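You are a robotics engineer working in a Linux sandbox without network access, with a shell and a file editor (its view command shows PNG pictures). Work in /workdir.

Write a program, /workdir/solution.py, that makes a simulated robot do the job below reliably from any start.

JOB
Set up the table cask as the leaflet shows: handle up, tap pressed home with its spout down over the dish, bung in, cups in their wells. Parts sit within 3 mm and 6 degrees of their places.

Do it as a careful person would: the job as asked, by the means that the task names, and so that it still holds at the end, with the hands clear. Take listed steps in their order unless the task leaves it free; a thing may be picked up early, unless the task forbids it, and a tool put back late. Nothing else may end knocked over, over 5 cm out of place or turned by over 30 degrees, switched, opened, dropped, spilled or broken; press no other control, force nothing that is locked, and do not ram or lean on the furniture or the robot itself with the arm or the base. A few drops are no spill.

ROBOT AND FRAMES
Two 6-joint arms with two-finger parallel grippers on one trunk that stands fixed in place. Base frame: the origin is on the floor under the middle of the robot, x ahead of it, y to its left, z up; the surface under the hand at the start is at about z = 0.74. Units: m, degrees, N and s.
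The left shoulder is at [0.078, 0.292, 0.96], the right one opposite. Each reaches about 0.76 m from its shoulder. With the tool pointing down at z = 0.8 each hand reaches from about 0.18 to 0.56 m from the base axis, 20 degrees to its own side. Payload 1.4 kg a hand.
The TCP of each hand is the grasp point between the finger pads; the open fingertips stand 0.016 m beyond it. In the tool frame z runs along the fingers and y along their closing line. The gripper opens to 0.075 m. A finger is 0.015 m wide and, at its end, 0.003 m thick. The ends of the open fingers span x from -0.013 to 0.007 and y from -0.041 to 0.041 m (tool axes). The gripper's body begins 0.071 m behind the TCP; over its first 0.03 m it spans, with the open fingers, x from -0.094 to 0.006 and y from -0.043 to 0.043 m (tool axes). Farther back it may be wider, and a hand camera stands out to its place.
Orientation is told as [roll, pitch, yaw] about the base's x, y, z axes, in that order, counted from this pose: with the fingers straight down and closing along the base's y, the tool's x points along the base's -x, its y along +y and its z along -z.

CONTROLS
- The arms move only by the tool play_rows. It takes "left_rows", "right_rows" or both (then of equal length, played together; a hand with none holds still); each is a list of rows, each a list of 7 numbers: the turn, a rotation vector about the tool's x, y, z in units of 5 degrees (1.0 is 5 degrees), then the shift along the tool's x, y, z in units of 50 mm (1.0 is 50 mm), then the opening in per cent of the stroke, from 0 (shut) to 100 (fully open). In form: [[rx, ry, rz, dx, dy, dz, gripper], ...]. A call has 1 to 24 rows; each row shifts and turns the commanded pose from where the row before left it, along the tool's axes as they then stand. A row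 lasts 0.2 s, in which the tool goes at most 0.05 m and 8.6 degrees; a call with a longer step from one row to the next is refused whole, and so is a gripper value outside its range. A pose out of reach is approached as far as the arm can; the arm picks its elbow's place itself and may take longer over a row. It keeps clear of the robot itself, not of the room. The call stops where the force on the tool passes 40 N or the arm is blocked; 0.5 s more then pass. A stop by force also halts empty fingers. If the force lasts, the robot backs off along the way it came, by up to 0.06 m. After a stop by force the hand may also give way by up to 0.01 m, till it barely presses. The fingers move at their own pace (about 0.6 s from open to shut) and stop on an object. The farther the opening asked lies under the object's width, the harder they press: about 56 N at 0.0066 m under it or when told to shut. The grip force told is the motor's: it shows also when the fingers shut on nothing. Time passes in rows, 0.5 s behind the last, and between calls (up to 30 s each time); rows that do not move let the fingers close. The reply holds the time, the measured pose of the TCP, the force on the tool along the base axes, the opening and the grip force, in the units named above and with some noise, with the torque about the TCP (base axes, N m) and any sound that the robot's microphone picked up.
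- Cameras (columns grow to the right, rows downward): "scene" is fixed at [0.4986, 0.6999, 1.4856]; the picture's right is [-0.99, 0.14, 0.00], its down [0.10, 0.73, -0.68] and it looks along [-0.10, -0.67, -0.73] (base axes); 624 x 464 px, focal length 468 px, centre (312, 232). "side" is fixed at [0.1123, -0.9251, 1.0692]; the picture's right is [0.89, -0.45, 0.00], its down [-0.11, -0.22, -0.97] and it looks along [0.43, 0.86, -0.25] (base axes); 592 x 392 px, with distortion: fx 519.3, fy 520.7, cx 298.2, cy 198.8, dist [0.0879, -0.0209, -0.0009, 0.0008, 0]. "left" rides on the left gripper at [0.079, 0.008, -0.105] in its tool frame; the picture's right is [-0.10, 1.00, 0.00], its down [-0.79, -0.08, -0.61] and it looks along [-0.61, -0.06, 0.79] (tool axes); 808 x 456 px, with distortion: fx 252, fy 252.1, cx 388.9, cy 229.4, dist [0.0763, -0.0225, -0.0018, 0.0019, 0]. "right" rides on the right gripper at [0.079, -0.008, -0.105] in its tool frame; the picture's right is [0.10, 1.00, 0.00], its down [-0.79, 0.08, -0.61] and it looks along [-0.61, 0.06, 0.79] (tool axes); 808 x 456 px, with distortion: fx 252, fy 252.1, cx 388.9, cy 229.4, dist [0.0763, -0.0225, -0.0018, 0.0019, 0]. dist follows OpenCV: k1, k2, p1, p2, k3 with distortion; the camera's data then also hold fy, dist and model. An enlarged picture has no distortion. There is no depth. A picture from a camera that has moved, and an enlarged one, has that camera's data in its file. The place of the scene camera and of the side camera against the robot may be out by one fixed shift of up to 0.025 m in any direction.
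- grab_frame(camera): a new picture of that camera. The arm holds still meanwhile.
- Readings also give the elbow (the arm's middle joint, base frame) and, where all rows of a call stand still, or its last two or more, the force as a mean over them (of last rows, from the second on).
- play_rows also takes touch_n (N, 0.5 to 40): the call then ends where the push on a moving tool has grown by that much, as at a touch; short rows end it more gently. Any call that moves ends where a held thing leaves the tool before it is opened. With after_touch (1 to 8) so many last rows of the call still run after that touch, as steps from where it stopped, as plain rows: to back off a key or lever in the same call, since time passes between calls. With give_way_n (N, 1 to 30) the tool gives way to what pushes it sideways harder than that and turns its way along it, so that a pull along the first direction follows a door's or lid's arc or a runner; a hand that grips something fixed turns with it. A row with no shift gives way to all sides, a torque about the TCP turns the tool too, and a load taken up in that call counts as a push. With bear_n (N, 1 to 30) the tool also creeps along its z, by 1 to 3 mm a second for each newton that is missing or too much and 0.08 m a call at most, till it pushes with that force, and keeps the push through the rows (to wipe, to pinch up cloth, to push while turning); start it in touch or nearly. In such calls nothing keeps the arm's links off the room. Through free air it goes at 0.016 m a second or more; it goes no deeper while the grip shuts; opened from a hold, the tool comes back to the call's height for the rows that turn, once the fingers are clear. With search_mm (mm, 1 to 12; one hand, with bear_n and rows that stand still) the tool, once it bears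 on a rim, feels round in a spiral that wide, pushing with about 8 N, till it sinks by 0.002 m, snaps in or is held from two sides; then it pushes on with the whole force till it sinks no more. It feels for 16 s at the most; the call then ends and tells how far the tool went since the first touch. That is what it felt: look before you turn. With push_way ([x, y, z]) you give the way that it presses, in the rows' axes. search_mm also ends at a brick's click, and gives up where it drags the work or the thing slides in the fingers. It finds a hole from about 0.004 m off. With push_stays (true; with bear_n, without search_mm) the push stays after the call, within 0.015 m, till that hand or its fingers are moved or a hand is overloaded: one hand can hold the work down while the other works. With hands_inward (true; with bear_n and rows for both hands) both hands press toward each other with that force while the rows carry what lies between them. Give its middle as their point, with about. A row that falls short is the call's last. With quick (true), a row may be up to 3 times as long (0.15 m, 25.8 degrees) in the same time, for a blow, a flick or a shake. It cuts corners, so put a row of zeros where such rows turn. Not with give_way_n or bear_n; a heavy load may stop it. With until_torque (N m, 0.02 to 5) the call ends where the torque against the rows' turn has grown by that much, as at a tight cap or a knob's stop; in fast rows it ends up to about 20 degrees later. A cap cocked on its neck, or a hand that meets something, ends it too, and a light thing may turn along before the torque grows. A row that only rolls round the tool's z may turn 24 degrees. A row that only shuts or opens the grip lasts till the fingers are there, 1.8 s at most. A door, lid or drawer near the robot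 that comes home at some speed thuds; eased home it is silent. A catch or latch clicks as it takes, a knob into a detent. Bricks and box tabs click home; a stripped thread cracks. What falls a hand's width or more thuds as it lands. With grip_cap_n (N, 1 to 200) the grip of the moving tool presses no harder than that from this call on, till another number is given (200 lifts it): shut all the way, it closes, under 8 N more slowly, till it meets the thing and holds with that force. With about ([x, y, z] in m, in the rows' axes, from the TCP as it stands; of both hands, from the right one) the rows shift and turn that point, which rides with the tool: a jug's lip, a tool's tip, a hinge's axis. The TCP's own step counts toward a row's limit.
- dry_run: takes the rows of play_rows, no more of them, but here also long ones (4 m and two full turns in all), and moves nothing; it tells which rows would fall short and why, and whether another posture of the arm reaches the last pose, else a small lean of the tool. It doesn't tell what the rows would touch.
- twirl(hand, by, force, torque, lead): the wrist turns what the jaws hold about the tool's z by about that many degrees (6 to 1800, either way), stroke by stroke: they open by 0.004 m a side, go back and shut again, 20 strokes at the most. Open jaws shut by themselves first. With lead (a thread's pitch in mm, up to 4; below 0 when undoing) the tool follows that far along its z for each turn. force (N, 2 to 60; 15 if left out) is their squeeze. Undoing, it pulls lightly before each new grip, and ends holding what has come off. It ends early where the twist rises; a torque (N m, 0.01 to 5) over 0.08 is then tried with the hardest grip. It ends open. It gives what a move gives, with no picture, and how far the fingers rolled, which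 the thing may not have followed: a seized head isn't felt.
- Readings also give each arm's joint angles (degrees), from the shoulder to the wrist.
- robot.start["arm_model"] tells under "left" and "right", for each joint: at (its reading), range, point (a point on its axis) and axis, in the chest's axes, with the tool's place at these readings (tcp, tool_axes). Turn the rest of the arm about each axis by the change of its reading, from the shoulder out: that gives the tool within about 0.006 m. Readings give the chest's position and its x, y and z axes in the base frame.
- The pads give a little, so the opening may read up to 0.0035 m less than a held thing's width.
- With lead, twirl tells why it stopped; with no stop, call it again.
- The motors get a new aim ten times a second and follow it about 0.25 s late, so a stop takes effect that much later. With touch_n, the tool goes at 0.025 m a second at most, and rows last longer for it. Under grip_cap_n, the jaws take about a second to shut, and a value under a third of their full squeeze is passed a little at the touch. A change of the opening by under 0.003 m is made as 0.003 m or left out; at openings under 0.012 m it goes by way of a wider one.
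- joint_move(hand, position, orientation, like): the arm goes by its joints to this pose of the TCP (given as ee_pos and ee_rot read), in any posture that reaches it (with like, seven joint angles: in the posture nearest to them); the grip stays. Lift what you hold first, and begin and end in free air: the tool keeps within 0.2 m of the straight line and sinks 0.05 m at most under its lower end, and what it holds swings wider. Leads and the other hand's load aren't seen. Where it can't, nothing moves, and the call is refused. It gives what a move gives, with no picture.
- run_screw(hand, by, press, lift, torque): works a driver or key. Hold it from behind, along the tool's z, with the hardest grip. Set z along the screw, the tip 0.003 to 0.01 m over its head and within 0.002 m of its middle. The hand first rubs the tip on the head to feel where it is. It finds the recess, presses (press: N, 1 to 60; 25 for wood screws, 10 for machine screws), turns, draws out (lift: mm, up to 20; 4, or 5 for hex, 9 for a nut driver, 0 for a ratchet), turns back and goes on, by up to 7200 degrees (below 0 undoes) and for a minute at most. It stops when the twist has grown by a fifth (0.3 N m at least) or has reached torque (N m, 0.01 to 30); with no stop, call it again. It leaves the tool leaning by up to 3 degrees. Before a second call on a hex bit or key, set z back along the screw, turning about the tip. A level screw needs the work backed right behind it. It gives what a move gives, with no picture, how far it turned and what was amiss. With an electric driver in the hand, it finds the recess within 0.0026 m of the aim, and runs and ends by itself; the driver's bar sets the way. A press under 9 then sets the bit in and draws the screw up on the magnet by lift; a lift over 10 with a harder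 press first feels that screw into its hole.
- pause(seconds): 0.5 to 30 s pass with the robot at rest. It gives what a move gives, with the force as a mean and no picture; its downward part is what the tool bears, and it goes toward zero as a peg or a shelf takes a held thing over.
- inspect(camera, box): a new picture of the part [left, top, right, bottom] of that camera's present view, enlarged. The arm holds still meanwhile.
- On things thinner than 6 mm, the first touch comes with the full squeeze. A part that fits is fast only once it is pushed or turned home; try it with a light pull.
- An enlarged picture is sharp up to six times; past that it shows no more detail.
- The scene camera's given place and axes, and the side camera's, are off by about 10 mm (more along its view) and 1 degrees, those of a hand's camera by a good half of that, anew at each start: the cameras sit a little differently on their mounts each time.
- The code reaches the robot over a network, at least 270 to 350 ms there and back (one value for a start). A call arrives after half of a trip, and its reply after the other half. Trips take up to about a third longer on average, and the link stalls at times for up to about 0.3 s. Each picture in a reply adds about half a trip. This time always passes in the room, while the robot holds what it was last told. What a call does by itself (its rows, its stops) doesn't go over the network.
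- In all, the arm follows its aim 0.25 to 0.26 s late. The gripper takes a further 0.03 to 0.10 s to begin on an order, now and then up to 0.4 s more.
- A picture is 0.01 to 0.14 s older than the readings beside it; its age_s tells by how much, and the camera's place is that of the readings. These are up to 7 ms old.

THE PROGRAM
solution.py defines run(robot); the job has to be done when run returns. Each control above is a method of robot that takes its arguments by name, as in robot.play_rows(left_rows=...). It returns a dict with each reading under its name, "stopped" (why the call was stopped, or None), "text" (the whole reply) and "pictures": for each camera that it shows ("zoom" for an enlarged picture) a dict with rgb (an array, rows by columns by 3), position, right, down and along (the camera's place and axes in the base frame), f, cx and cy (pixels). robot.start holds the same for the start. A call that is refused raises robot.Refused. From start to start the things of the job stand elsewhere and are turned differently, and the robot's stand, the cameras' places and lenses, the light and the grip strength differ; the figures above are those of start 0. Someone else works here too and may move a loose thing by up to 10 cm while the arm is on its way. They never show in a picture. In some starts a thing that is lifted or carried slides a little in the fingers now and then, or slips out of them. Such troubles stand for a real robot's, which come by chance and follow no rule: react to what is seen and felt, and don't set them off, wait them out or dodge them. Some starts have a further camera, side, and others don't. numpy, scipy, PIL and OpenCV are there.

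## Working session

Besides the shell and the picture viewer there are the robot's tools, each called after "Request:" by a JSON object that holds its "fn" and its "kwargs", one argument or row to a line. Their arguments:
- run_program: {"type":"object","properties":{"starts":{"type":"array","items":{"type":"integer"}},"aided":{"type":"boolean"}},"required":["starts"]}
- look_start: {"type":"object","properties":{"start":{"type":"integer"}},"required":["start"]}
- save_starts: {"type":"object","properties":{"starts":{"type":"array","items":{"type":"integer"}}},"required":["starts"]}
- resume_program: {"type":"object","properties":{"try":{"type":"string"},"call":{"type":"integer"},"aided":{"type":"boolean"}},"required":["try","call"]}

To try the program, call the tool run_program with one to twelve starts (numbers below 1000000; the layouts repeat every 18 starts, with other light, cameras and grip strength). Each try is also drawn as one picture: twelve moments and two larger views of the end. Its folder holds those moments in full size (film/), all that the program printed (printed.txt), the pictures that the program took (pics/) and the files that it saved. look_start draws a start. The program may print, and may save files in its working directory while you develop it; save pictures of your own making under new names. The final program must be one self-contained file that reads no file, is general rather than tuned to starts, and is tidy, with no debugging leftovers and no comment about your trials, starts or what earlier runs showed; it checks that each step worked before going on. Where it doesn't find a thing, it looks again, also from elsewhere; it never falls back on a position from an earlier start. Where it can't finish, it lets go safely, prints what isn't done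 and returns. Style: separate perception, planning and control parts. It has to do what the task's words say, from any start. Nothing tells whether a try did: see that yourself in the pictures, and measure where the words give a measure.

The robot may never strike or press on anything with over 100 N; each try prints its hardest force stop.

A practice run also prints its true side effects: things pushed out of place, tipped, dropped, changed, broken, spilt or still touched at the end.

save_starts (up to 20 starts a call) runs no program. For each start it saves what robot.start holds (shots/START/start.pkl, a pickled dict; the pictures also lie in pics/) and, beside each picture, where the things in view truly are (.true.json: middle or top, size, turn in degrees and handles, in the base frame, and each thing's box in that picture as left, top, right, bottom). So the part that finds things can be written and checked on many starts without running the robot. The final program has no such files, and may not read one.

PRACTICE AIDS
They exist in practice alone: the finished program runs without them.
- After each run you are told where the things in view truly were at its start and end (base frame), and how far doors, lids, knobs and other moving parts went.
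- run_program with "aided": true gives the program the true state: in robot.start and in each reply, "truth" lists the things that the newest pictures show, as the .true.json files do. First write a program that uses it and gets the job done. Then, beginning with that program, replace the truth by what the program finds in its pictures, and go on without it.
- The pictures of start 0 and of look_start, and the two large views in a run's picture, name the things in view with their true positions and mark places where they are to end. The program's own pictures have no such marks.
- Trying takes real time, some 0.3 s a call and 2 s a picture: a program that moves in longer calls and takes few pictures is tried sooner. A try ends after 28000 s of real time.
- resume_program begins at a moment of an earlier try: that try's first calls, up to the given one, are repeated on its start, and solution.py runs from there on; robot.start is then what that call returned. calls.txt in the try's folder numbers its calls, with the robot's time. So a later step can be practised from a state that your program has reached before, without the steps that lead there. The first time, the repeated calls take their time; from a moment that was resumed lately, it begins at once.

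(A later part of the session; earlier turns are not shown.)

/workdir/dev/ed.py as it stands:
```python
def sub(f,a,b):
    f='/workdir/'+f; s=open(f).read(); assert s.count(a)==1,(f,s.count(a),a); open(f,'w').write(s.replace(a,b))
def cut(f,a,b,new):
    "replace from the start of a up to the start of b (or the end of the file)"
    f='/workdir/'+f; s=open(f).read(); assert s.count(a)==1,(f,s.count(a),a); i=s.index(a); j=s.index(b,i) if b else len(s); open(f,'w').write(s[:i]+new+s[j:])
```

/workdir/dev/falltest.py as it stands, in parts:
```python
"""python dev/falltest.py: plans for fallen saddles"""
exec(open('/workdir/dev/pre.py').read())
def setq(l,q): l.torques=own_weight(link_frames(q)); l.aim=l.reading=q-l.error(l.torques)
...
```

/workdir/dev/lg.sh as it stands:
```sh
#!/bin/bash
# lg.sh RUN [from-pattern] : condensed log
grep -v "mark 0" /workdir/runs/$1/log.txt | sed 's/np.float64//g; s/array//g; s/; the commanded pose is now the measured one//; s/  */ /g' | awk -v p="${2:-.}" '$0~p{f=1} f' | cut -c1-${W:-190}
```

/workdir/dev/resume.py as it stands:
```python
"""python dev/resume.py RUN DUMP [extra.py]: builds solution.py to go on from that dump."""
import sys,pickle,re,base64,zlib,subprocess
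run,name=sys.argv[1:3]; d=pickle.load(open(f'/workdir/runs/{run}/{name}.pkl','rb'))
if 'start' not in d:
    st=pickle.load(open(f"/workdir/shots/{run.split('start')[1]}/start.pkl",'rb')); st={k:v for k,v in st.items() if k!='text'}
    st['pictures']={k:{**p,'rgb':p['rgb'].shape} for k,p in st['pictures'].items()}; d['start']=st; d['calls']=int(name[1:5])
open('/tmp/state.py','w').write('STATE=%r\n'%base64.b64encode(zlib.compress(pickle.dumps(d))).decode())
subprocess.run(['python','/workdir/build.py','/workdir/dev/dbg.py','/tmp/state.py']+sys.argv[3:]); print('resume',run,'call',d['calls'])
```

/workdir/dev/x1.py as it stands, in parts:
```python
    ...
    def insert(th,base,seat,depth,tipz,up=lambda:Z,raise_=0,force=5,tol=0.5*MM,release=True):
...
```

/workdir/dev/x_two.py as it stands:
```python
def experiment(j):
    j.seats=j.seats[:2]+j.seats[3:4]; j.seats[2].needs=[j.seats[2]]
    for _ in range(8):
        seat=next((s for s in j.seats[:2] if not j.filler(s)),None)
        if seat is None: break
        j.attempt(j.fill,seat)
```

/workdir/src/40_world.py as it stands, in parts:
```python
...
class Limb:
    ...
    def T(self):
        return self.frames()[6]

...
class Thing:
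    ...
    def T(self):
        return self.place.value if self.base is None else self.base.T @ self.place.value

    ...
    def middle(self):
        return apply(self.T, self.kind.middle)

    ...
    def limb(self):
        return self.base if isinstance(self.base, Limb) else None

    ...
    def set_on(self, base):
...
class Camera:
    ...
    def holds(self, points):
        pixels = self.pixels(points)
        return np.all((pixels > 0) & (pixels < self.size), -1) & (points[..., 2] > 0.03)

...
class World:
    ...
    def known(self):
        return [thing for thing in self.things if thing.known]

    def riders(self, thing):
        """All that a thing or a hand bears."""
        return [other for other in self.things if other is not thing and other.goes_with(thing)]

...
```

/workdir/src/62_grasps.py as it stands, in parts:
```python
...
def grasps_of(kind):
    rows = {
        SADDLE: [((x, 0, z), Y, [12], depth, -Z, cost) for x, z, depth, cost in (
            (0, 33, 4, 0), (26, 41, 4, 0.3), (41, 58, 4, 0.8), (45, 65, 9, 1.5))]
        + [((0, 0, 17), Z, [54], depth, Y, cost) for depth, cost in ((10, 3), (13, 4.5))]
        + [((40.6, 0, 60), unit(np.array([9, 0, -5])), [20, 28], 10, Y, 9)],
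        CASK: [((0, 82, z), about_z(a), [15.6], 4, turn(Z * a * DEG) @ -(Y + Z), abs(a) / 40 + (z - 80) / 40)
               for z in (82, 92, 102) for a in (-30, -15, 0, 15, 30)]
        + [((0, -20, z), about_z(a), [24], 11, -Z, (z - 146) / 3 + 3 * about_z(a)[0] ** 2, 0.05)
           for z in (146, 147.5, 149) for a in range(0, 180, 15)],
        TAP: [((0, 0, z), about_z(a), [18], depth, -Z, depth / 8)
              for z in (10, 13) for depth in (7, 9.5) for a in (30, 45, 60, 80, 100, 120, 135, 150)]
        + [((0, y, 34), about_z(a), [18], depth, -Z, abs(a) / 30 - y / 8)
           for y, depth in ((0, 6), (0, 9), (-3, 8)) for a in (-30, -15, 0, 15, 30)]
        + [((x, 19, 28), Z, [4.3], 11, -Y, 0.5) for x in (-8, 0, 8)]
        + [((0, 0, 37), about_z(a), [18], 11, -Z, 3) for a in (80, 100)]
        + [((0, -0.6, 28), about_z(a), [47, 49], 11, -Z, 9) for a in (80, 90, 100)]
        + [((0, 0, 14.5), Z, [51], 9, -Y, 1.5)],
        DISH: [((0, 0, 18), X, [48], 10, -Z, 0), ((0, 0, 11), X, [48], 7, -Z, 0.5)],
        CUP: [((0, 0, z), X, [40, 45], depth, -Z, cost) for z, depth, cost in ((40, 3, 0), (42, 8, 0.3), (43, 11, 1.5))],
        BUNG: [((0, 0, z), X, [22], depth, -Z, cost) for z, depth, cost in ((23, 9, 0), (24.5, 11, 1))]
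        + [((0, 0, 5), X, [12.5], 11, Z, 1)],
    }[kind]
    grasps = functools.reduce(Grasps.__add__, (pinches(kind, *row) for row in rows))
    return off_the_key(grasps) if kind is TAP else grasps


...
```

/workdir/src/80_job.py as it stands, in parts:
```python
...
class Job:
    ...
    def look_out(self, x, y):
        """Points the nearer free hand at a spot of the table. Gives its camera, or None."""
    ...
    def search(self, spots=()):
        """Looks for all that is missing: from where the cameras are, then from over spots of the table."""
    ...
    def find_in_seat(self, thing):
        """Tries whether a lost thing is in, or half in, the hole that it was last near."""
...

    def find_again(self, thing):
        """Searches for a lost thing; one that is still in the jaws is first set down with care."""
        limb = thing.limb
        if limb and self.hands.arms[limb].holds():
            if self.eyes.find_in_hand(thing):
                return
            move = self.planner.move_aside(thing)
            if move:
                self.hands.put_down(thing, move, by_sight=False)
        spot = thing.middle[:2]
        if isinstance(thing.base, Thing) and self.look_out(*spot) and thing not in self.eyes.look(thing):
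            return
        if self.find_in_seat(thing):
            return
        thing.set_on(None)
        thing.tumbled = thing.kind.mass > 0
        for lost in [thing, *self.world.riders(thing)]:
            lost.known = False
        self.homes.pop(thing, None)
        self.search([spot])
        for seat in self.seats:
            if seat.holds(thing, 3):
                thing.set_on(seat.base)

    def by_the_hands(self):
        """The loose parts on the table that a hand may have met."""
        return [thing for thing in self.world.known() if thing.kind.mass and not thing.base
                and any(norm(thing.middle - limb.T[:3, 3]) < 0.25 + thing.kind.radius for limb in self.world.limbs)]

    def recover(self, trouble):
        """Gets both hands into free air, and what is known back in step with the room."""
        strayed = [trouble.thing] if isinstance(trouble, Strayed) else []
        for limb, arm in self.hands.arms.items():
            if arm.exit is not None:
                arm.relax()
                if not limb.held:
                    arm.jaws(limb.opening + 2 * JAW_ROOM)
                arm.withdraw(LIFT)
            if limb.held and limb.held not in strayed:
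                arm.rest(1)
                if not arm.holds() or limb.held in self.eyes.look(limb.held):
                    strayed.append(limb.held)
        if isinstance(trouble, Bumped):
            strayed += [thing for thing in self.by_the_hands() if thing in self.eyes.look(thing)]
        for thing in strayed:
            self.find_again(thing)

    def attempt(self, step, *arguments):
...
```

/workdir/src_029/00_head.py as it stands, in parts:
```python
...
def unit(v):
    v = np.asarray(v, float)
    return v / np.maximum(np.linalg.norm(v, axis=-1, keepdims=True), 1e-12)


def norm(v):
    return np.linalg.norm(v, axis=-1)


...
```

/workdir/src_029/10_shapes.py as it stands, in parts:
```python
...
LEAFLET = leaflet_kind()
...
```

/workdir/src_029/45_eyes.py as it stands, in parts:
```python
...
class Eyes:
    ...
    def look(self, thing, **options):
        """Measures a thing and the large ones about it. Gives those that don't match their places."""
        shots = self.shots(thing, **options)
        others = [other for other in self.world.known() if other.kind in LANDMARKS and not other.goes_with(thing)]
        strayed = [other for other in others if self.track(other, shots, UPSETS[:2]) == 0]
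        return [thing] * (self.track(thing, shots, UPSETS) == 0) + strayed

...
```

```bash
cd /workdir && W=190 dev/lg.sh 031_start30 | grep -v -e identify | head -90; cat /tmp/plan_all.txt | cut -c1-260
```

```text
 99 0 FILL saddle [0.595 0.082 0.764]
 99 0 plan ('left', '', (13.5), 25, ([-43., 9., 64.]), ([ 0.2, -0.9, -0.4])) 1s
 108 233 STOPPED play_rows row 3 (left hand): the held thing left the tool
 109 234 TROUBLE stopped in row 3 (left hand): the held thing left the tool @ ['grasp', 'jaws', 'play']
 112 239 FILL saddle [0.595 0.082 0.764]
 112 239 plan ('left', '', (13.5), 25, ([-43., 9., 64.]), ([ 0.2, -0.9, -0.4])) 0s
 115 243 TRUTH cask saddle [0.538 0.274 0.758] off [16. 33. -5.]
 115 243 TRUTH cask saddle [0.626 0.371 0.789] off [18. 38. 0.]
 115 243 TRUTH tap block [0.447 0.346 0.75 ] off [-4. 16. -0.]
 115 243 TRUTH saddle rack [0.598 0.38 0.748] off [18. 36. -0.]
 117 243 track saddle main 0 ['scene', 'side', 'left'] [0. 0. 0. 0. 0. 0.]
 120 243 track saddle main 0 ['scene', 'side', 'left'] [0. 0. 0. 0. 0. 0.]
 120 243 missed? opening 40.9 [ -1.2 0.1 -49.3 0.3 0. -0. ]
 120 243 TROUBLE the saddle is not where it was @ ['pick', 'grasp', 'see']
 130 243 TRUTH cask saddle [0.538 0.274 0.758] off [-70. -59. -31.]
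 130 243 TRUTH cask saddle [0.626 0.371 0.789] off [18. 38. 0.]
 132 243 TRUTH cask saddle [0.538 0.274 0.758] off [-70. -59. -31.]
 132 243 TRUTH cask saddle [0.626 0.371 0.789] off [18. 38. 0.]
 133 243 TRUTH cask saddle [0.538 0.274 0.758] off [-70. -59. -31.]
 133 243 TRUTH cask saddle [0.626 0.371 0.789] off [18. 38. 0.]
 135 243 TRUTH cask saddle [0.538 0.274 0.758] off [-3. -1. 5.]
 151 310 FILL saddle [0.595 0.083 0.764]
 151 310 plan ('left', '', (16.6), 25, ([-43., 9., 64.]), ([ 0.2, -0.9, -0.4])) 3s
 161 326 track saddle main 0 ['scene', 'side', 'left'] [0. 0. 0. 0. 0. 0.]
 161 326 missed? opening 40.9 [ -1.2 -1.8 -49.9 0.6 0.1 0.5]
 161 326 TROUBLE the saddle is not where it was @ ['pick', 'grasp', 'see']
 166 336 track saddle main 0 ['scene', 'side', 'left'] [0. 0. 0. 0. 0. 0.]
 177 343 TRUTH cask saddle [0.626 0.371 0.789] off [-2. 1. 2.]
 178 343 FILL saddle [0.596 0.081 0.764]
 178 343 plan ('left', '', (17.5), 25, ([-43., 9., 64.]), ([ 0.2, -0.9, -0.4])) 2s
 188 374 STOPPED play_rows row 2 (left hand): the held thing left the tool
 189 375 TROUBLE stopped in row 2 (left hand): the held thing left the tool @ ['grasp', 'jaws', 'play']
 192 380 FILL saddle [0.595 0.082 0.764]
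 192 380 plan ('left', '', (19.3), 25, ([-43., 9., 64.]), ([ 0.2, -0.9, -0.4])) 3s
 195 386 TRUTH cask saddle [0.556 0.302 0.746] off [ 16. 28. -11.]
 195 386 TRUTH cask saddle [0.637 0.406 0.789] off [ 9. 34. 0.]
 195 386 TRUTH saddle rack [0.607 0.411 0.748] off [26. 67. -0.]
 197 386 track saddle main 0 ['scene', 'side', 'left'] [0. 0. 0. 0. 0. 0.]
 200 386 track saddle main 0 ['scene', 'side', 'left'] [0. 0. 0. 0. 0. 0.]
 200 386 missed? opening 40.9 [ -0.9 0.1 -49.6 0.2 0. 0.2]
 200 386 TROUBLE the saddle is not where it was @ ['pick', 'grasp', 'see']
 203 398 TRUTH cask saddle [0.556 0.302 0.746] off [ 3. -53. -43.]
 211 398 TRUTH cask saddle [0.556 0.302 0.746] off [-2. -1. 1.]
 216 398 TRUTH cask saddle [0.556 0.302 0.746] off [-72. -70. -43.]
 216 398 TRUTH cask saddle [0.637 0.406 0.789] off [ 9. 34. 0.]
 219 398 TRUTH cask saddle [0.556 0.302 0.746] off [-72. -70. -43.]
 219 398 TRUTH cask saddle [0.637 0.406 0.789] off [ 9. 34. 0.]
 222 398 TRUTH cask saddle [0.556 0.302 0.746] off [-72. -70. -43.]
 224 398 TRUTH cask saddle [0.637 0.406 0.789] off [ 9. 34. 0.]
 252 490 TRUTH cask saddle [0.556 0.302 0.746] off [ 62. 41. -52.]
 256 490 TRUTH cask saddle [0.556 0.302 0.746] off [-72. -70. -43.]
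 256 490 TRUTH cask saddle [0.637 0.406 0.789] off [ 9. 34. 0.]
 257 490 TRUTH cask saddle [0.556 0.302 0.746] off [-72. -70. -43.]
 257 490 TRUTH cask saddle [0.637 0.406 0.789] off [ 9. 34. 0.]
 259 490 TRUTH cask saddle [0.556 0.302 0.746] off [-72. -70. -43.]
 259 490 TRUTH cask saddle [0.637 0.406 0.789] off [ 9. 34. 0.]
 260 490 TRUTH cask saddle [0.556 0.302 0.746] off [-72. -70. -43.]
 260 490 TRUTH cask saddle [0.637 0.406 0.789] off [ 9. 34. 0.]
 267 524 TRUTH cask saddle [0.556 0.302 0.746] off [-2. -2. 0.]
 270 524 TRUTH cask saddle [0.556 0.302 0.746] off [-72. -70. -43.]
 270 524 TRUTH cask saddle [0.637 0.406 0.789] off [-14. -28. 10.]
 273 524 TRUTH cask saddle [0.637 0.406 0.789] off [ 9. 34. 0.]
 274 524 TRUTH cask saddle [0.556 0.302 0.746] off [-72. -70. -43.]
 274 524 TRUTH cask saddle [0.637 0.406 0.789] off [ 9. 34. 0.]
 275 524 TRUTH cask saddle [0.556 0.302 0.746] off [-72. -70. -43.]
 275 524 TRUTH cask saddle [0.637 0.406 0.789] off [ 9. 34. 0.]
 276 524 TRUTH cask saddle [0.556 0.302 0.746] off [-72. -70. -43.]
 276 524 TRUTH cask saddle [0.637 0.406 0.789] off [ 9. 34. 0.]
 284 560 TRUTH cask saddle [0.556 0.302 0.746] off [ 5. -3. -17.]
 287 560 TRUTH cask saddle [0.556 0.302 0.746] off [-72. -70. -43.]
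 287 560 TRUTH cask saddle [0.637 0.406 0.789] off [ 9. 34. 0.]
 288 560 TRUTH cask saddle [0.556 0.302 0.746] off [-72. -70. -43.]
 288 560 TRUTH cask saddle [0.637 0.406 0.789] off [ 9. 34. 0.]
 297 589 TRUTH cask saddle [0.556 0.302 0.746] off [-72. -70. -43.]
 297 589 TRUTH cask saddle [0.637 0.406 0.789] off [ 9. 34. 0.]
 298 589 TRUTH cask saddle [0.556 0.302 0.746] off [-72. -70. -43.]
 298 589 TRUTH cask saddle [0.637 0.406 0.789] off [ 9. 34. 0.]
 300 589 TRUTH cask saddle [0.556 0.302 0.746] off [-72. -70. -43.]
 300 589 TRUTH cask saddle [0.637 0.406 0.789] off [ 9. 34. 0.]
 302 589 TRUTH cask saddle [0.556 0.302 0.746] off [-72. -70. -43.]
 302 589 TRUTH cask saddle [0.637 0.406 0.789] off [ 9. 34. 0.]
 303 589 TRUTH cask saddle [0.556 0.302 0.746] off [-72. -70. -43.]
 303 589 TRUTH cask saddle [0.637 0.406 0.789] off [ 9. 34. 0.]
 311 621 TRUTH cask saddle [0.556 0.302 0.746] off [-2. -0. -0.]
 325 650 TRUTH cask saddle [0.556 0.302 0.746] off [-72. -70. -43.]
 325 650 TRUTH cask saddle [0.637 0.406 0.789] off [-17. -21. 7.]
 328 650 TRUTH cask saddle [0.637 0.406 0.789] off [ 9. 34. 0.]
 329 650 TRUTH cask saddle [0.556 0.302 0.746] off [-72. -70. -43.]
 337 686 TRUTH cask saddle [0.637 0.406 0.789] off [ 9. 34. 0.]
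 349 718 TRUTH cask saddle [0.556 0.302 0.746] off [ 3. 5. -5.]
== 0 | plinth [2 0 0 0 0 0 0 0 0 0] 22s | saddle [0 8] tow [0. 0.] 12 l c6 w12 crowd 0 -> [0 1] 14s
     sad:l8(0s) sad:l7(0s) dis:l6(1s) cas:rT26(9s) tap:rA29(7s) bun:lA17(24s) cup:r4(2s) cup:l4(3s) cup:r4(3s) cup:r4(3s)
== 1 | plinth [2 0 0 0 0 0 0 0 0 0] 19s | saddle [0 7] tow [-13.  13.] -23 l c6 w12 crowd 0 -> [0 0] 41s
     FETCH bung l7 w22 [ 0.28 -0.04](8s) sad:l8(0s) sad:l6(1s) dis:l10(1s) cas:r5(1s) tap:lA28(8s) bun:l4(2s) cup:r4(1s) cup:l6(2s) cup:r3(3s) cup:r5(2s)
== 2 | plinth [0 0 0 0 0 0 0 0 0 0] 19s | saddle [7 8] tow [-38.   0.] 23 l c10 w18 crowd 0 -> [0 1] 55s
     sad:l6(0s) sad:l6(0s) dis:l6(1s) cas:rT21(8s) tap:lA29(8s) bun:l4(1s) cup:r4(2s) cup:l8(2s) cup:r4(2s) cup:r4(2s)
== 3 | plinth [4 0 0 0 7 0 0 0 0 0] tow [ 0. -0.] 12 r c6 w14 crowd 0 -> [1 0 0 0 1 0 0 0 0 0] 101s | saddle [0 2] 1s
     sad:l8(0s) sad:l8(0s) dis:r6(1s) cas:rT20(4s) tap:lT42(8s) bun:r8(1s) cup:r5(3s) cup:l4(2s) cup:r4(2s) cup:r4(2s)
== 4 | plinth [0 0 0 0 0 0 0 0 0 0] 16s | saddle [0 7] tow [-13.  13.] -18 l c6 w12 crowd 0 -> [0 1] 36s
     FETCH tap l9 w4 [0.43 0.54](6s) sad:l6(1s) sad:l6(1s) dis:l4(1s) cas:r5(1s) tap:lAAA55(21s) bun:l4(1s) cup:r4(2s) cup:l4(3s) cup:r4(4s) cup:l6(3s)
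== 5 | plinth [2 0 0 0 2 0 0 0 0 0] 26s | saddle [0 1] 1s
     sad:r12(0s) sad:l8(0s) dis:l7(1s) cas:rT25(9s) tap:r42(11s) bun:lT13(8s) cup:l4(3s) cup:r5(1s) cup:l4(3s) cup:r3(3s)
== 6 | plinth [8 1 0 0 10 0 0 0 0 0] tow [-27. -27.] 18 l c5 w14 crowd 0 -> [1 0 0 0 0 0 0 0 0 0] 142s | saddle [7 7] tow [-0. -0.] -23 l c9 w15 crowd 0 -> [0 2] 46s
     sad:l7(0s) sad:l8(0s) dis:l5(1s) cas:rT26(10s) tap:lT45(13s) bun:l5(1s) cup:l4(4s) cup:r5(2s) cup:l3(3s) cup:r4(2s)
== 7 | plinth [0 0 0 0 0 0 11 0 0 0] tow [-19.  -0.] -18 l c5 w14 crowd 0 -> [0 0 0 0 0 0 0 0 0 0] 189s | saddle [5 7] tow [ -0. -19.] -23 l c8 w13 crowd 0 -> [0 3] 48s
     sad:l5(1s) sad:l8(0s) dis:l4(1s) cas:lT42(32s) tap:l20(4s) bun:l4(2s) cup:r8(1s) cup:l7(2s) cup:r4(3s) cup:r4(3s)
== 8 | plinth [0 0 0 0 0 0 0 0 0 0] 20s | saddle [0 6] tow [0. 0.] 12 l c5 w12 crowd 0 -> [0 0] 16s
     sad:l6(1s) sad:l6(1s) dis:l5(1s) cas:rT25(10s) tap:lTA45(17s) bun:r4(2s) cup:r4(2s) cup:r7(2s) cup:r4(3s) cup:r4(3s)
== 9 | plinth [2 0 0 0 0 0 0 0 0 0] 20s | saddle [0 7] tow [-13.  13.] -18 l c6 w12 crowd 0 -> [0 1] 57s
     sad:l8(0s) sad:l6(0s) dis:l5(1s) cas:rT25(9s) tap:r34(11s) bun:l5(2s) cup:r4(2s) cup:l4(3s) cup:r3(4s) cup:r5(3s)
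== 10 | plinth [0 0 0 0 0 0 100 1 0 0] tow [-38.   0.] -18 l c6 w14 crowd 0 -> [0 0 0 0 0 0 2 1 0 0] 159s | saddle [0 7] tow [0. 0.] 18 l c5 w12 crowd 0 -> [0 0] 21s
     sad:l4(1s) sad:l5(0s) dis:l5(1s) cas:rT31(16s) tap:l21(3s) bun:l5(1s) cup:r8(2s) cup:l8(2s) cup:r4(3s) cup:r4(3s)
== 11 | plinth [0 0 0 0 0 0 9 0 0 0] tow [0. 0.] -18 l c5 w14 crowd 0 -> [0 0 0 0 0 0 0 0 0 0] 112s | saddle [0 7] tow [-0.  0.] -18 l c5 w12 crowd 0 -> [0 0] 22s
     sad:l4(0s) sad:l6(0s) dis:l6(0s) cas:rT28(8s) tap:l27(6s) bun:l4(2s) cup:r7(2s) cup:l6(3s) cup:r4(3s) cup:r4(3s)
== 12 | plinth [1 0 0 0 2 0 0 0 0 0] 19s | saddle [0 0] 1s
     sad:l13(0s) sad:l7(1s) dis:l7(1s) cas:r6(1s) tap:lA36(8s) bun:l5(1s) cup:l4(3s) cup:r4(1s) cup:l4(3s) cup:r3(4s)
== 13 | plinth [2 0 0 0 1 0 0 0 0 0] 20s | saddle [0 7] tow [0. 0.] 18 l c6 w12 crowd 0 -> [0 0] 26s
     sad:l12(0s) sad:l6(0s) dis:l5(1s) cas:rT23(5s) tap:rA27(9s) bun:r4(2s) cup:l4(3s) cup:r4(2s) cup:r5(4s) cup:r3(3s)
== 14 | plinth [0 0 1 0 0 0 100 2 0 0] tow [-38.   0.] 12 l c6 w14 crowd 0 -> [0 0 1 0 0 0 3 2 0 0] 148s | saddle [0 7] tow [-0. -0.] -12 l c5 w12 crowd 0 -> [0 0] 11s
     sad:l4(1s) sad:l6(0s) dis:l6(2s) cas:rT25(4s) tap:lA21(9s) bun:l3(2s) cup:l10(3s) cup:r9(1s) cup:l4(3s) cup:r4(3s)
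== 15 | plinth [0 0 0 0 0 0 0 1 0 0] 21s | saddle [0 2] 1s
     sad:l5(1s) sad:l8(0s) dis:l5(2s) cas:rT25(10s) tap:rA22(7s) bun:l4(2s) cup:l6(1s) cup:r7(2s) cup:r4(4s) cup:r4(2s)
== 16 | plinth [0 0 0 0 5 0 0 0 0 0] 62s | saddle [1 7] tow [ 0. -0.] -23 l c7 w12 crowd 0 -> [0 0] 45s
     sad:l6(0s) sad:l7(0s) dis:l6(1s) cas:rT26(10s) tap:lT50(21s) bun:l4(1s) cup:l4(3s) cup:r4(3s) cup:l5(3s) cup:r3(4s)
```

View /workdir/runs/031_start30/film.png

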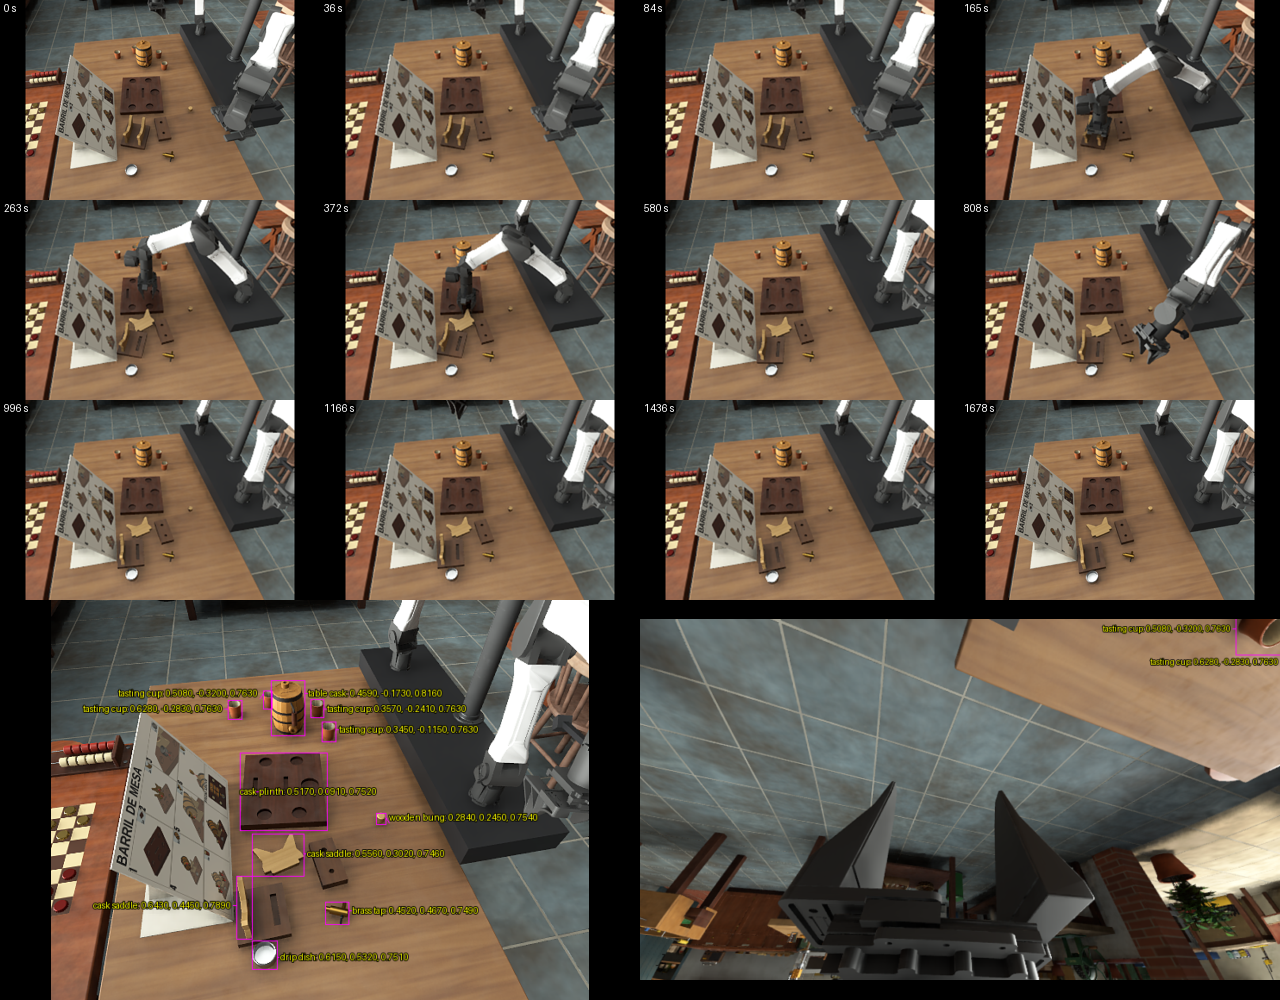

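```bash
cd /workdir && python - <<'E'
import sys; sys.path.insert(0,'/workdir/dev')
from ed import *
sub('src/62_grasps.py','''((10, 3), (13, 4.5))]
        + [((40.6, 0, 60), unit(np.array([9, 0, -5])), [20, 28], 10, Y, 9)],
''','''((10, 3), (13, 4.5))],
''')
E
W=170 dev/lg.sh 031_start30 | grep -v TRUTH | awk '$1>=120' | awk '{k=$3 $4 $5 $NF; if(k!=p) print; p=k}' | head -90; ls runs/031_start30/*.pkl | xargs -n1 basename | tr '\n' ' '
```

```text
 120 243 track saddle main 0 ['scene', 'side', 'left'] [0. 0. 0. 0. 0. 0.]
 120 243 missed? opening 40.9 [ -1.2 0.1 -49.3 0.3 0. -0. ]
 120 243 TROUBLE the saddle is not where it was @ ['pick', 'grasp', 'see']
 125 243 identify scene saddle [ 0.449 -0.558] -> None
 128 243 identify side saddle [0.16 0.076] -> None
 136 243 identify left saddle [0.54 0.276] -> None
 141 243 identify right saddle [ 0.208 -0.592] -> None
 149 297 identify left saddle [0.548 0.278] -> ('saddle', ([0.54 , 0.274, 0.757]), 19, ([-0.1, 1. , 0.2]))
 151 310 FILL saddle [0.595 0.083 0.764]
 151 310 plan ('left', '', (16.6), 25, ([-43., 9., 64.]), ([ 0.2, -0.9, -0.4])) 3s
 161 326 track saddle main 0 ['scene', 'side', 'left'] [0. 0. 0. 0. 0. 0.]
 161 326 missed? opening 40.9 [ -1.2 -1.8 -49.9 0.6 0.1 0.5]
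 161 326 TROUBLE the saddle is not where it was @ ['pick', 'grasp', 'see']
 166 336 track saddle main 0 ['scene', 'side', 'left'] [0. 0. 0. 0. 0. 0.]
 178 343 identify scene saddle [0.629 0.367] -> ('saddle', ([0.628, 0.371, 0.789]), 69, ([-0., -0., 1.]))
 178 343 FILL saddle [0.596 0.081 0.764]
 178 343 plan ('left', '', (17.5), 25, ([-43., 9., 64.]), ([ 0.2, -0.9, -0.4])) 2s
 188 374 STOPPED play_rows row 2 (left hand): the held thing left the tool
 189 375 TROUBLE stopped in row 2 (left hand): the held thing left the tool @ ['grasp', 'jaws', 'play']
 192 380 FILL saddle [0.595 0.082 0.764]
 192 380 plan ('left', '', (19.3), 25, ([-43., 9., 64.]), ([ 0.2, -0.9, -0.4])) 3s
 197 386 track saddle main 0 ['scene', 'side', 'left'] [0. 0. 0. 0. 0. 0.]
 200 386 missed? opening 40.9 [ -0.9 0.1 -49.6 0.2 0. 0.2]
 200 386 TROUBLE the saddle is not where it was @ ['pick', 'grasp', 'see']
 212 398 identify scene saddle [0.557 0.314] -> None
 216 398 identify side saddle [ 0.309 -0.5 ] -> None
 220 398 identify left saddle [0.551 0.303] -> None
 225 398 identify right saddle [ 0.21 -0.592] -> None
 233 442 identify left saddle [0.548 0.3 ] -> None
 252 490 identify scene saddle [0.559 0.314] -> None
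 257 490 identify side saddle [ 0.314 -0.498] -> None
 268 524 identify right saddle [0.557 0.305] -> None
 285 560 identify left saddle [0.548 0.306] -> None
 298 589 identify right saddle [ 0.665 -0.566] -> None
 312 621 identify left saddle [0.557 0.302] -> None
 323 650 identify right saddle [0.556 0.304] -> None
 338 686 identify left saddle [ 0.588 -0.542] -> None
 350 718 identify right saddle [0.558 0.303] -> None
 363 749 identify left saddle [0.544 0.297] -> None
 382 801 FILL saddle [0.595 0.082 0.764]
 382 801 plan ('left', '', (12.7), 25, ([-43., 9., 64.]), ([ 0.2, -0.9, -0.4])) 0s
 388 812 track saddle main 0.92 ['scene', 'side', 'left'] [37.3 1.9 0.1 -0. -0. 8.9]
 392 817 TROUBLE the saddle has moved @ ['bring', 'pick', 'grasp']
 392 817 FILL saddle [0.596 0.082 0.764]
 392 817 plan ('left', '', (12.6), 25, ([-43., 9., 64.]), ([ 0.2, -0.9, -0.4])) 0s
 409 853 STOPPED play_rows row 5 (left hand): the held thing left the tool
 410 854 TROUBLE stopped in row 5 (left hand): the held thing left the tool @ ['glide', 'follow', 'play']
 424 865 identify scene saddle [0.559 0.314] -> None
 427 865 identify scene saddle [0.645 0.423] -> ('saddle', ([0.644, 0.426, 0.789]), 85, ([0., 0., 1.]))
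 428 865 identify scene saddle [ 0.654 -0.554] -> None
 431 865 identify side saddle [0.539 0.356] -> None
 438 865 identify left saddle [0.552 0.303] -> None
 443 865 identify right saddle [ 0.344 -0.596] -> None
 451 923 identify left saddle [0.55 0.301] -> None
 464 955 identify right saddle [0.558 0.303] -> None
 472 976 identify scene saddle [0.559 0.314] -> None
 477 976 identify side saddle [0.541 0.354] -> None
 490 1013 identify left saddle [0.549 0.308] -> None
 503 1044 identify right saddle [ 0.655 -0.585] -> None
 516 1073 identify left saddle [0.558 0.302] -> None
 527 1102 identify right saddle [0.542 0.274] -> None
 537 1134 identify left saddle [ 0.676 -0.539] -> None
 549 1166 identify right saddle [0.552 0.28 ] -> None
 562 1200 identify left saddle [0.558 0.303] -> None
 587 1253 identify right saddle [ 0.334 -0.612] -> None
 591 1272 FILL saddle [0.596 0.082 0.764]
 591 1272 plan ('left', '', (18.6), 25, ([-43., 9., 64.]), ([ 0.2, -0.9, -0.4])) 2s
 607 1302 STOPPED play_rows row 5 (left hand): the held thing left the tool
 608 1303 TROUBLE stopped in row 5 (left hand): the held thing left the tool @ ['glide', 'follow', 'play']
 622 1314 identify scene saddle [0.558 0.303] -> None
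 625 1314 identify scene saddle [0.647 0.442] -> ('saddle', ([0.646, 0.446, 0.788]), 92, ([0., 0., 1.]))
 626 1314 identify scene saddle [ 0.645 -0.562] -> None
 629 1314 identify side saddle [0.539 0.354] -> None
 633 1314 identify left saddle [0.56 0.305] -> None
 638 1314 identify right saddle [ 0.208 -0.592] -> None
 646 1369 identify left saddle [0.55 0.302] -> None
 659 1400 identify right saddle [0.56 0.304] -> None
 667 1419 identify scene saddle [0.559 0.315] -> None
 671 1419 identify side saddle [0.541 0.355] -> None
 684 1450 identify left saddle [0.55 0.309] -> None
 697 1481 identify right saddle [ 0.534 -0.59 ] -> None
 708 1507 identify left saddle [0.542 0.302] -> None
 719 1535 identify right saddle [0.557 0.303] -> None
 726 1558 identify left saddle [ 0.465 -0.536] -> None
 737 1586 identify right saddle [0.559 0.304] -> None
 747 1614 identify left saddle [0.547 0.295] -> None
 768 1664 identify right saddle [ 0.544 -0.524] -> None
 771 1678 errors sad 102.0/14.4 sad 120.1/14.4 cas 283.8/127.9 troubles 8 t 1678 real 1709
w0099.pkl w0109t.pkl w0112.pkl w0120t.pkl w0151.pkl w0161t.pkl w0178.pkl w0189t.pkl w0192.pkl w0200t.pkl w0382.pkl w0392.pkl w0392t.pkl w0410t.pkl w0591.pkl w0608t.pkl 
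```

```bash
cd /workdir && cat src/50_finder.py
```

```text
# ======================================================================================
# Perception: finding things anywhere on the table
# ======================================================================================

WORK_AREA = np.array([(0.17, -0.62), (0.76, 0.62)])
LEAFLET_AREA = np.array([(0.6, -0.5), (1.0, 0.5)])
FOUND_MATCH = 0.7
SMALL = 45 * MM


def directions(count):
    z = np.linspace(-1, 1, count + 2)[1:-1]
    a = np.arange(count) * np.pi * (3 - 5 ** 0.5)
    return np.c_[np.sqrt(1 - z * z) * np.cos(a), np.sqrt(1 - z * z) * np.sin(a), z]


class Sketch:
    """A mesh's outline as seen from all round: for each direction, points and their tangents."""

    VIEWS = directions(200)
    COUNT = 64

    def __init__(self, mesh):
        self.mesh = mesh
        corners = mesh.triangles.reshape(-1, 3)
        self.middle = (corners.min(0) + corners.max(0)) / 2
        self.radius = norm(corners - self.middle).max()
        distance = 0.5 + self.radius
        paper = Picture(dict(rgb=np.zeros((400, 400, 3)), f=150 * distance / self.radius, cx=200, cy=200,
                             right=X, down=Y, along=Z, position=np.zeros(3)))
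        points, tangents = [], []
        for view in self.VIEWS:
            outline = Outline(mesh, inverse(frame(-view, (0.3, 0.9, 0.1), self.middle + distance * view)), paper)
            pick = np.linspace(0, len(outline) - 1, self.COUNT).astype(int)
            points.append(outline.local[pick])
            tangents.append(unit(np.diff(mesh.ends[outline.line[pick]], axis=1)[:, 0]))
        self.points, self.tangents = np.float32(points), np.float32(tangents)


class View:
    """A picture made ready for the search; hidden marks what the arms and tall known things cover."""

    def __init__(self, world, camera, picture, sought):
        self.camera, self.picture, self.C = camera, picture, inverse(camera.T)
        self.hidden = np.zeros(picture.size[::-1], np.uint8)
        shapes = [(thing.T, solid.corners) for thing in world.known() for solid in thing.kind.solids
                  if not thing.goes_with(sought) and thing.kind not in (PLINTH, RACK)]
        for limb in world.limbs:
            shapes += [(limb.T, solid.corners) for solid in finger_solids(round(limb.opening / MM))]
            if limb is not camera.limb:
                shapes += [(shift(centre), BEVELS * radius)
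                           for centre, radius in zip(ball_centres(limb.frames()), BALL_RADII)]
        for T, corners in shapes:
            points = apply(self.C @ T, corners)
            if points[:, 2].min() > 0.01:
                hull = cv2.convexHull(np.clip(picture.project(points), -9000, 9000).astype(np.int32))
                cv2.fillConvexPoly(self.hidden, hull, 1)
        self.hidden = cv2.dilate(self.hidden, np.ones((5, 5), np.uint8)) > 0

    def places(self, points):
        """Rows and columns of points in the camera's frame, and which of them are in sight."""
        pixels = self.picture.project(points)
        inside = self.picture.holds(pixels) & (points[..., 2] > 0.02)
        u, v = np.moveaxis((pixels * inside[..., None] + 0.5).astype(int), -1, 0)
        return v, u, inside & ~self.hidden[v, u]

    def near_edges(self, points, reach):
        """Which points of the room have an edge within reach."""
        points = apply(self.C, points)
        v, u, seen = self.places(points)
        return seen & (self.picture.edge_gaps()[:, v, u, 1].min(0) < reach * self.picture.f / points[:, 2] + 2)

    def scores(self, sketch, poses, slack):
        """How well the sketch lies on edges, give or take slack, in each of these poses."""
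        T = (self.C @ poses).astype(np.float32)
        view = np.argmax((inverse(T)[:, :3, 3] - sketch.middle) @ sketch.VIEWS.T, 1)
        points = apply(T, sketch.points[view])
        tangents = sketch.tangents[view] @ np.swapaxes(T[:, :3, :3], 1, 2)
        along = tangents[..., :2] - points[..., :2] * tangents[..., 2:] / points[..., 2:]
        way = np.round(np.arctan2(-along[..., 0], along[..., 1]) * EDGE_WAYS / np.pi).astype(int) % EDGE_WAYS
        v, u, seen = self.places(points)
        slack = np.maximum(slack * self.picture.f / points[..., 2:], 2)
        near, clutter = (np.clip(1 - self.picture.edge_gaps()[ways, v, u] / slack, 0, 1) @ [0.35, 0.65]
                         for ways in (way, (way + EDGE_WAYS // 2) % EDGE_WAYS))
        return np.where(seen, near - 0.4 * clutter, 0.15).mean(1)


def distinct(poses, points, apart, count):
    """The first poses that put some points apart from where the poses before them do."""
    moved = apply(poses, points)
    open_ = np.ones(len(poses), bool)
    chosen = []
    while open_.any() and len(chosen) < count:
        chosen.append(np.argmax(open_))
        open_ &= norm(moved - moved[chosen[-1]]).max(1) > apart
    return chosen


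class Finder:
    """hints are the spots where one camera alone has seen something."""

    def __init__(self, world, eyes):
        self.world, self.eyes = world, eyes
        self.rng = np.random.default_rng(0)
        self.sketches = {}
        self.hints = []

    def sketch(self, thing):
        """The Sketch of a thing with all that it bears."""
        riders = self.world.riders(thing)
        places = [inverse(thing.T) @ rider.T for rider in riders]
        key = (thing.kind, *(tuple(np.round(T[:3, 3], 2)) for T in places))
        if key not in self.sketches:
            self.sketches[key] = Sketch(sum((rider.kind.mesh.moved(T) for rider, T in zip(riders, places)),
                                            thing.kind.mesh))
        return self.sketches[key]

    def rests(self, thing, sketch, view, area, count, anyhow):
        """Random poses of a thing in an area, on the table or on something flat: at rest, or turned anyhow."""
        spots = np.c_[self.rng.uniform(*area, (4 * count, 2)), np.full(4 * count, TABLE_Z)]
        free = np.ones(len(spots), bool)
        for other in self.world.known():
            if not other.goes_with(thing) and not other.limb:
                local = apply(inverse(other.T), spots + 8 * MM * Z)
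                covered = np.min([solid.box_distance(local) for solid in other.kind.solids], 0) < 0
                if other.kind in FLAT_TOPS and thing.kind.mass:
                    spots[covered, 2] += FLAT_TOPS[other.kind]
                else:
                    free &= ~covered
        if sketch.radius < 0.1:
            free &= view.near_edges(spots + sketch.radius / 2 * Z, sketch.radius / 2)
        spots = spots[free][:count]
        rests = thing.kind.rests
        odds = np.where(np.arange(len(rests)) == 0, 1, 1 if thing.kind is TAP else 0.6)
        if anyhow:
            turned = pose(Rotation.random(500, self.rng).as_matrix())
            lowest = apply(turned, thing.kind.points)[..., 2].min(1)
            rests, odds = shift(np.outer(-lowest - 4 * MM, Z)) @ turned, np.ones(len(turned))
        rests = np.array([shift(-apply(rest, sketch.middle) * [1, 1, 0]) @ rest for rest in rests])
        turns = self.rng.uniform(-1, 1, len(spots)) * (40 * DEG if thing.kind is LEAFLET else np.pi)
        return (pose(p=spots) @ spin(Z, turns)
                @ rests[self.rng.choice(len(rests), len(spots), p=odds / odds.sum())])

    def search(self, thing, view, area, count, keep, by_place=False, anyhow=False):
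        """The poses in an area that best fit a view; distinct in place or in pose."""
        sketch = self.sketch(thing)
        poses = self.rests(thing, sketch, view, area, count, anyhow)
        if not len(poses):
            return []
        marks = sketch.middle + sketch.radius * np.array([Z, -Z] if thing.kind.round else [Z, -Z, X, Y])
        slack = np.clip(sketch.radius / 4, 5 * MM, 25 * MM)
        for seeds in (200, 100, 50, 30, 0):
            scores = np.concatenate([view.scores(sketch, part, slack)
                                     for part in np.array_split(poses, 1 + len(poses) // 4000)])
            poses = poses[np.argsort(-scores)[:3000]]
            if seeds:
                brood = 120 if anyhow else 30
                poses = np.repeat(poses[distinct(poses, marks, 1.5 * slack, seeds)], brood, 0)
                jolts = self.rng.normal(size=(2, len(poses), 3)) * 0.6 * slack
                jolts[:, ::brood] = 0
                middle = pose(p=apply(poses, sketch.middle[None])[:, 0])
                poses = (middle @ pose(turn(jolts[0] * [anyhow, anyhow, 1] * 1.5 / sketch.radius), jolts[1] * [1, 1, 0])
                         @ inverse(middle) @ poses)
                slack *= 0.62
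        return poses[distinct(poses, marks.mean(0, keepdims=True) if by_place else marks,
                              sketch.radius * (0.7 if by_place else 0.3), keep)]

    def overlaps(self, thing):
        points = apply(thing.T, thing.kind.points)
        return any(solid.distance(apply(inverse(other.T), points)).min() < -7 * MM
                   for other in self.world.known() if other is not thing for solid in other.kind.solids)

    def fit(self, thing, T, camera, picture):
        """Puts a thing where a Fit from the pose T finds it. Gives the Fit, or None if it is poor."""
        rise, tilt = (8, 8) if thing.tumbled else (0.7, 0.5)
        thing.put(T, (3, 3, rise / 2), (tilt / 2, tilt / 2, 6))
        mesh = self.sketch(thing).mesh
        for rider in self.world.riders(thing):
            rider.known = False
        guess = camera.guess().inverse() @ thing.guess()
        fit = Fit(mesh, picture, guess.T, self.world.filter.cov_of(guess),
                  self.world.screens(camera)(thing), np.zeros(6))
        if fit.match < FOUND_MATCH or fit.outline.share < 0.4 or self.overlaps(thing):
            return None
        thing.put(T, (60, 60, rise), (tilt, tilt, 30))
        self.world.filter.learn(camera.guess().inverse() @ thing.guess(), fit.T, fit.weight, fit.pull)
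        for rider in self.world.riders(thing):
            rider.known = True
        return fit

    def evidence(self, thing, match, length):
        """The length of outline that is found less that which is not; standing upright is likelier."""
        return (2 * match - 1) * length * (1 if thing.kind is TAP or thing.T[2, 2] > 0.9 else 0.85)

    def options(self, things, camera, picture, area):
        """The few (thing, pose) that best explain a close picture."""
        options = []
        for thing in things:
            view = View(self.world, camera, picture, thing)
            poses = [*self.search(thing, view, area, 6000, 7)]
            if thing.tumbled:
                poses += [*self.search(thing, view, area, 40000, 7, anyhow=True)]
            for T in poses:
                with self.world.imagined():
                    fit = self.fit(thing, T, camera, picture)
                    if fit:
                        options.append((self.evidence(thing, 0.15 + fit.merit, fit.outline.length), thing, T))
        return [option[1:] for option in sorted(options, key=lambda option: -option[0])[:5]]

    def identify(self, things, camera, middle):
        """Looks closely at a spot and tells which of the things is there, if any.

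        A small thing has to show in two cameras, or plainly in that of a near hand.
        """
        radius = max(self.sketch(thing).radius for thing in things)
        picture = self.eyes.zoom(camera, middle + unit(CUBE) * (1.3 * radius + 25 * MM))
        area = middle[:2] + np.array([[-1], [1]]) * (20 * MM + 0.3 * radius)
        shots, best = None, (0, None, None)
        for thing, T in self.options(things, camera, picture, area):
            with self.world.imagined():
                self.fit(thing, T, camera, picture)
                shots = shots or [(camera, picture)] + [
                    (other, self.eyes.zoom(other, thing.middle + unit(CUBE) * (1.3 * radius + 15 * MM)))
                    for other in self.world.cameras if other is not camera and self.eyes.oriented(other)
                    and self.eyes.in_sight(other, thing) > 0.25]
                self.eyes.track(thing, shots, UPSETS[:1])
                found = self.eyes.matches(thing, shots)
                votes = sum(1 if match > FOUND_MATCH else -0.5 * (match < 0.5) for match, _ in found.values())
                plain = thing.kind.radius > 2 * SMALL or (
                    camera.limb and norm(camera.T[:3, 3] - middle) < 0.5 and found.get(camera, [0])[0] > 0.85)
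                if self.overlaps(thing):
                    continue
                if votes >= 1.5 or plain and votes >= 1:
                    evidence = sum(self.evidence(thing, *values) for values in found.values())
                    best = max(best, (evidence, thing, T), key=lambda option: option[0])
                elif votes > 0.5 and all(norm(thing.middle[:2] - spot) > 50 * MM for spot in self.hints):
                    self.hints.append(thing.middle[:2])
        _, thing, T = best
        if thing:
            self.fit(thing, T, camera, picture)
            self.eyes.track(thing, shots, UPSETS[:1])
            self.hints = [spot for spot in self.hints if norm(thing.middle[:2] - spot) > 25 * MM]
        return thing

    def sweep(self, camera, picture, things):
        """Searches one camera's view for those of the things that are missing."""
        empty = {}
        for thing in things:
            if thing.known or thing.base or not self.eyes.oriented(camera):
                continue
            small = thing.kind.radius < SMALL
            area = LEAFLET_AREA if thing.kind is LEAFLET else WORK_AREA
            view = View(self.world, camera, picture, thing)
            for T in self.search(thing, view, area, 30000, 5 if small else 3, by_place=True):
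                middle = apply(T, self.sketch(thing).middle)
                tried = empty.setdefault(small or thing.kind, [])
                if any(norm(middle - spot) < 15 * MM for spot in tried):
                    continue
                tried.append(middle)
                rivals = {other.kind: other for other in self.world.things[::-1]
                          if small and other.kind.radius < SMALL and not other.known and not other.base}
                if self.identify(list({**rivals, thing.kind: thing}.values()), camera, middle) is thing:
                    break

    def scan(self, cameras):
        """Searches the views of these cameras for all that is missing.

        The largest things come first, since they tell where the other cameras are.
        """
        pictures = {camera: self.eyes.zoom(camera) for camera in cameras}
        for things in (self.world.things[:3], self.world.things):
            for camera, picture in pictures.items():
                if not all(thing.known for thing in things) and self.eyes.orient(camera, picture):
                    self.sweep(camera, picture, things)
            for camera, picture in pictures.items():
                self.eyes.oriented(camera) or self.eyes.orient(camera, picture)
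```

```bash
cd /workdir && python - <<'E'
import sys; sys.path.insert(0,'/workdir/dev')
from ed import *
J='src/80_job.py'
cut(J,'''        spot = thing.middle[:2]
        if isinstance(thing.base, Thing)''','    def recover(','''        spot = thing.middle[:2]
        if isinstance(thing.base, Thing) and self.look_out(*spot):
            if self.astray(thing.base):
                self.find_again(thing.base)
            if thing.known and not self.astray(thing):
                return
        if self.find_in_seat(thing):
            return
        self.forget(thing)
        for other in filter(self.astray, self.about(spot, 0.1)):
            self.forget(other)
        self.search([spot])
        for seat in self.seats:
            if seat.holds(thing, 3):
                thing.set_on(seat.base)

''')
sub(J,'''    def find_again(self, thing):
''','''    def astray(self, thing):
        return thing in self.eyes.look(thing)

    def about(self, spot, distance):
        """The things that stand on the table near a spot and may have been pushed."""
        return [thing for thing in self.world.known() if not thing.base and thing.kind is not LEAFLET
                and norm(thing.middle[:2] - spot) < distance + thing.kind.radius]

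    def forget(self, thing):
        thing.set_on(None)
        thing.tumbled = thing.kind.mass > 0
        for lost in [thing, *self.world.riders(thing)]:
            lost.known = False

    def find_again(self, thing):
''')
sub(J,'''                if not arm.holds() or limb.held in self.eyes.look(limb.held):
                    strayed.append(limb.held)
        if isinstance(trouble, Bumped):
            strayed += [thing for thing in self.by_the_hands() if thing in self.eyes.look(thing)]
        for thing in strayed:
            self.find_again(thing)
''','''                if not arm.holds() or self.astray(limb.held):
                    strayed.append(limb.held)
            if isinstance(trouble, Bumped):
                strayed += filter(self.astray, self.about(limb.T[:2, 3], 0.2))
        for thing in strayed:
            self.find_again(thing)
''')
E
grep -n "homes" src/*.py; sed -n '/^class World/,$p' src/40_world.py | head -50; python dev/resume.py 029_start30 w0099 dev/x_two.py; OMP_NUM_THREADS=1 timeout 500 python dev/falltest.py dump
```

```text
src/80_job.py:22:        self.homes = {}
src/80_job.py:57:                self.homes.setdefault(base, base.T)
src/80_job.py:161:        tow = self.towing.plan(base, self.homes[base], tasks)
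class World:
    KIT = [PLINTH, LEAFLET, CASK, RACK, BLOCK, SADDLE, SADDLE, CUP, CUP, CUP, CUP, DISH, TAP, BUNG]

    def __init__(self, start):
        self.filter = Filter()
        self.limbs = [Limb(name, self.filter, start) for name in ('left', 'right')]
        self.hand_cameras = {limb: Camera(limb.name, start['pictures'][limb.name], self.filter, limb,
                                          limb.read_tool(start)) for limb in self.limbs}
        self.fixed_cameras = [Camera(name, start['pictures'][name], self.filter)
                              for name in ('scene', 'side') if name in start['pictures']]
        self.cameras = self.fixed_cameras + list(self.hand_cameras.values())
        self.things = [Thing(kind, self.filter) for kind in self.KIT]
        for saddle, place in zip(self.all(SADDLE), RACK_SEATS):
            saddle.mount(self.one(RACK), place, 0.3, 1)
            saddle.lodge(place)

    def all(self, kind):
        return [thing for thing in self.things if thing.kind is kind]

    def one(self, kind):
        return self.all(kind)[0]

    def known(self):
        return [thing for thing in self.things if thing.known]

    def riders(self, thing):
        """All that a thing or a hand bears."""
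        return [other for other in self.things if other is not thing and other.goes_with(thing)]

    @contextlib.contextmanager
    def imagined(self):
        """Within this, things can be put elsewhere in thought."""
        state, bases = self.filter.save(), [(thing.base, thing.socket, thing.known) for thing in self.things]
        held = [limb.held for limb in self.limbs]
        try:
            yield
        finally:
            self.filter.restore(state)
            for thing, (base, socket, known) in zip(self.things, bases):
                thing.base, thing.socket, thing.known = base, socket, known
            for limb, thing in zip(self.limbs, held):
                limb.held = thing

    def other(self, limb):
        return self.limbs[self.limbs[0] is limb]

    def screens(self, camera, view=None):
        """A function that gives all that stands before the camera, some things left out.

        With view, a hand camera's pose, its own arm is left out too.
resume 029_start30 call 99
8.601265481339503 0s
lA 23 w54 10s
[[-0.951 -0.     0.309 -0.004]
 [-0.309  0.    -0.951  0.012]
 [ 0.    -1.     0.     0.017]]
8.287688609693356 0s
lA 21 w54 9s
[[-0.988 -0.     0.156 -0.002]
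 [-0.156  0.    -0.988  0.013]
 [ 0.    -1.     0.     0.017]]
```

```bash
cd /workdir && sed -i 's/        for thing in strayed:/        for thing in dict.fromkeys(strayed):/' src/80_job.py && python dev/resume.py 029_start30 w0099 dev/x_two.py
```

```text
resume 029_start30 call 99
```

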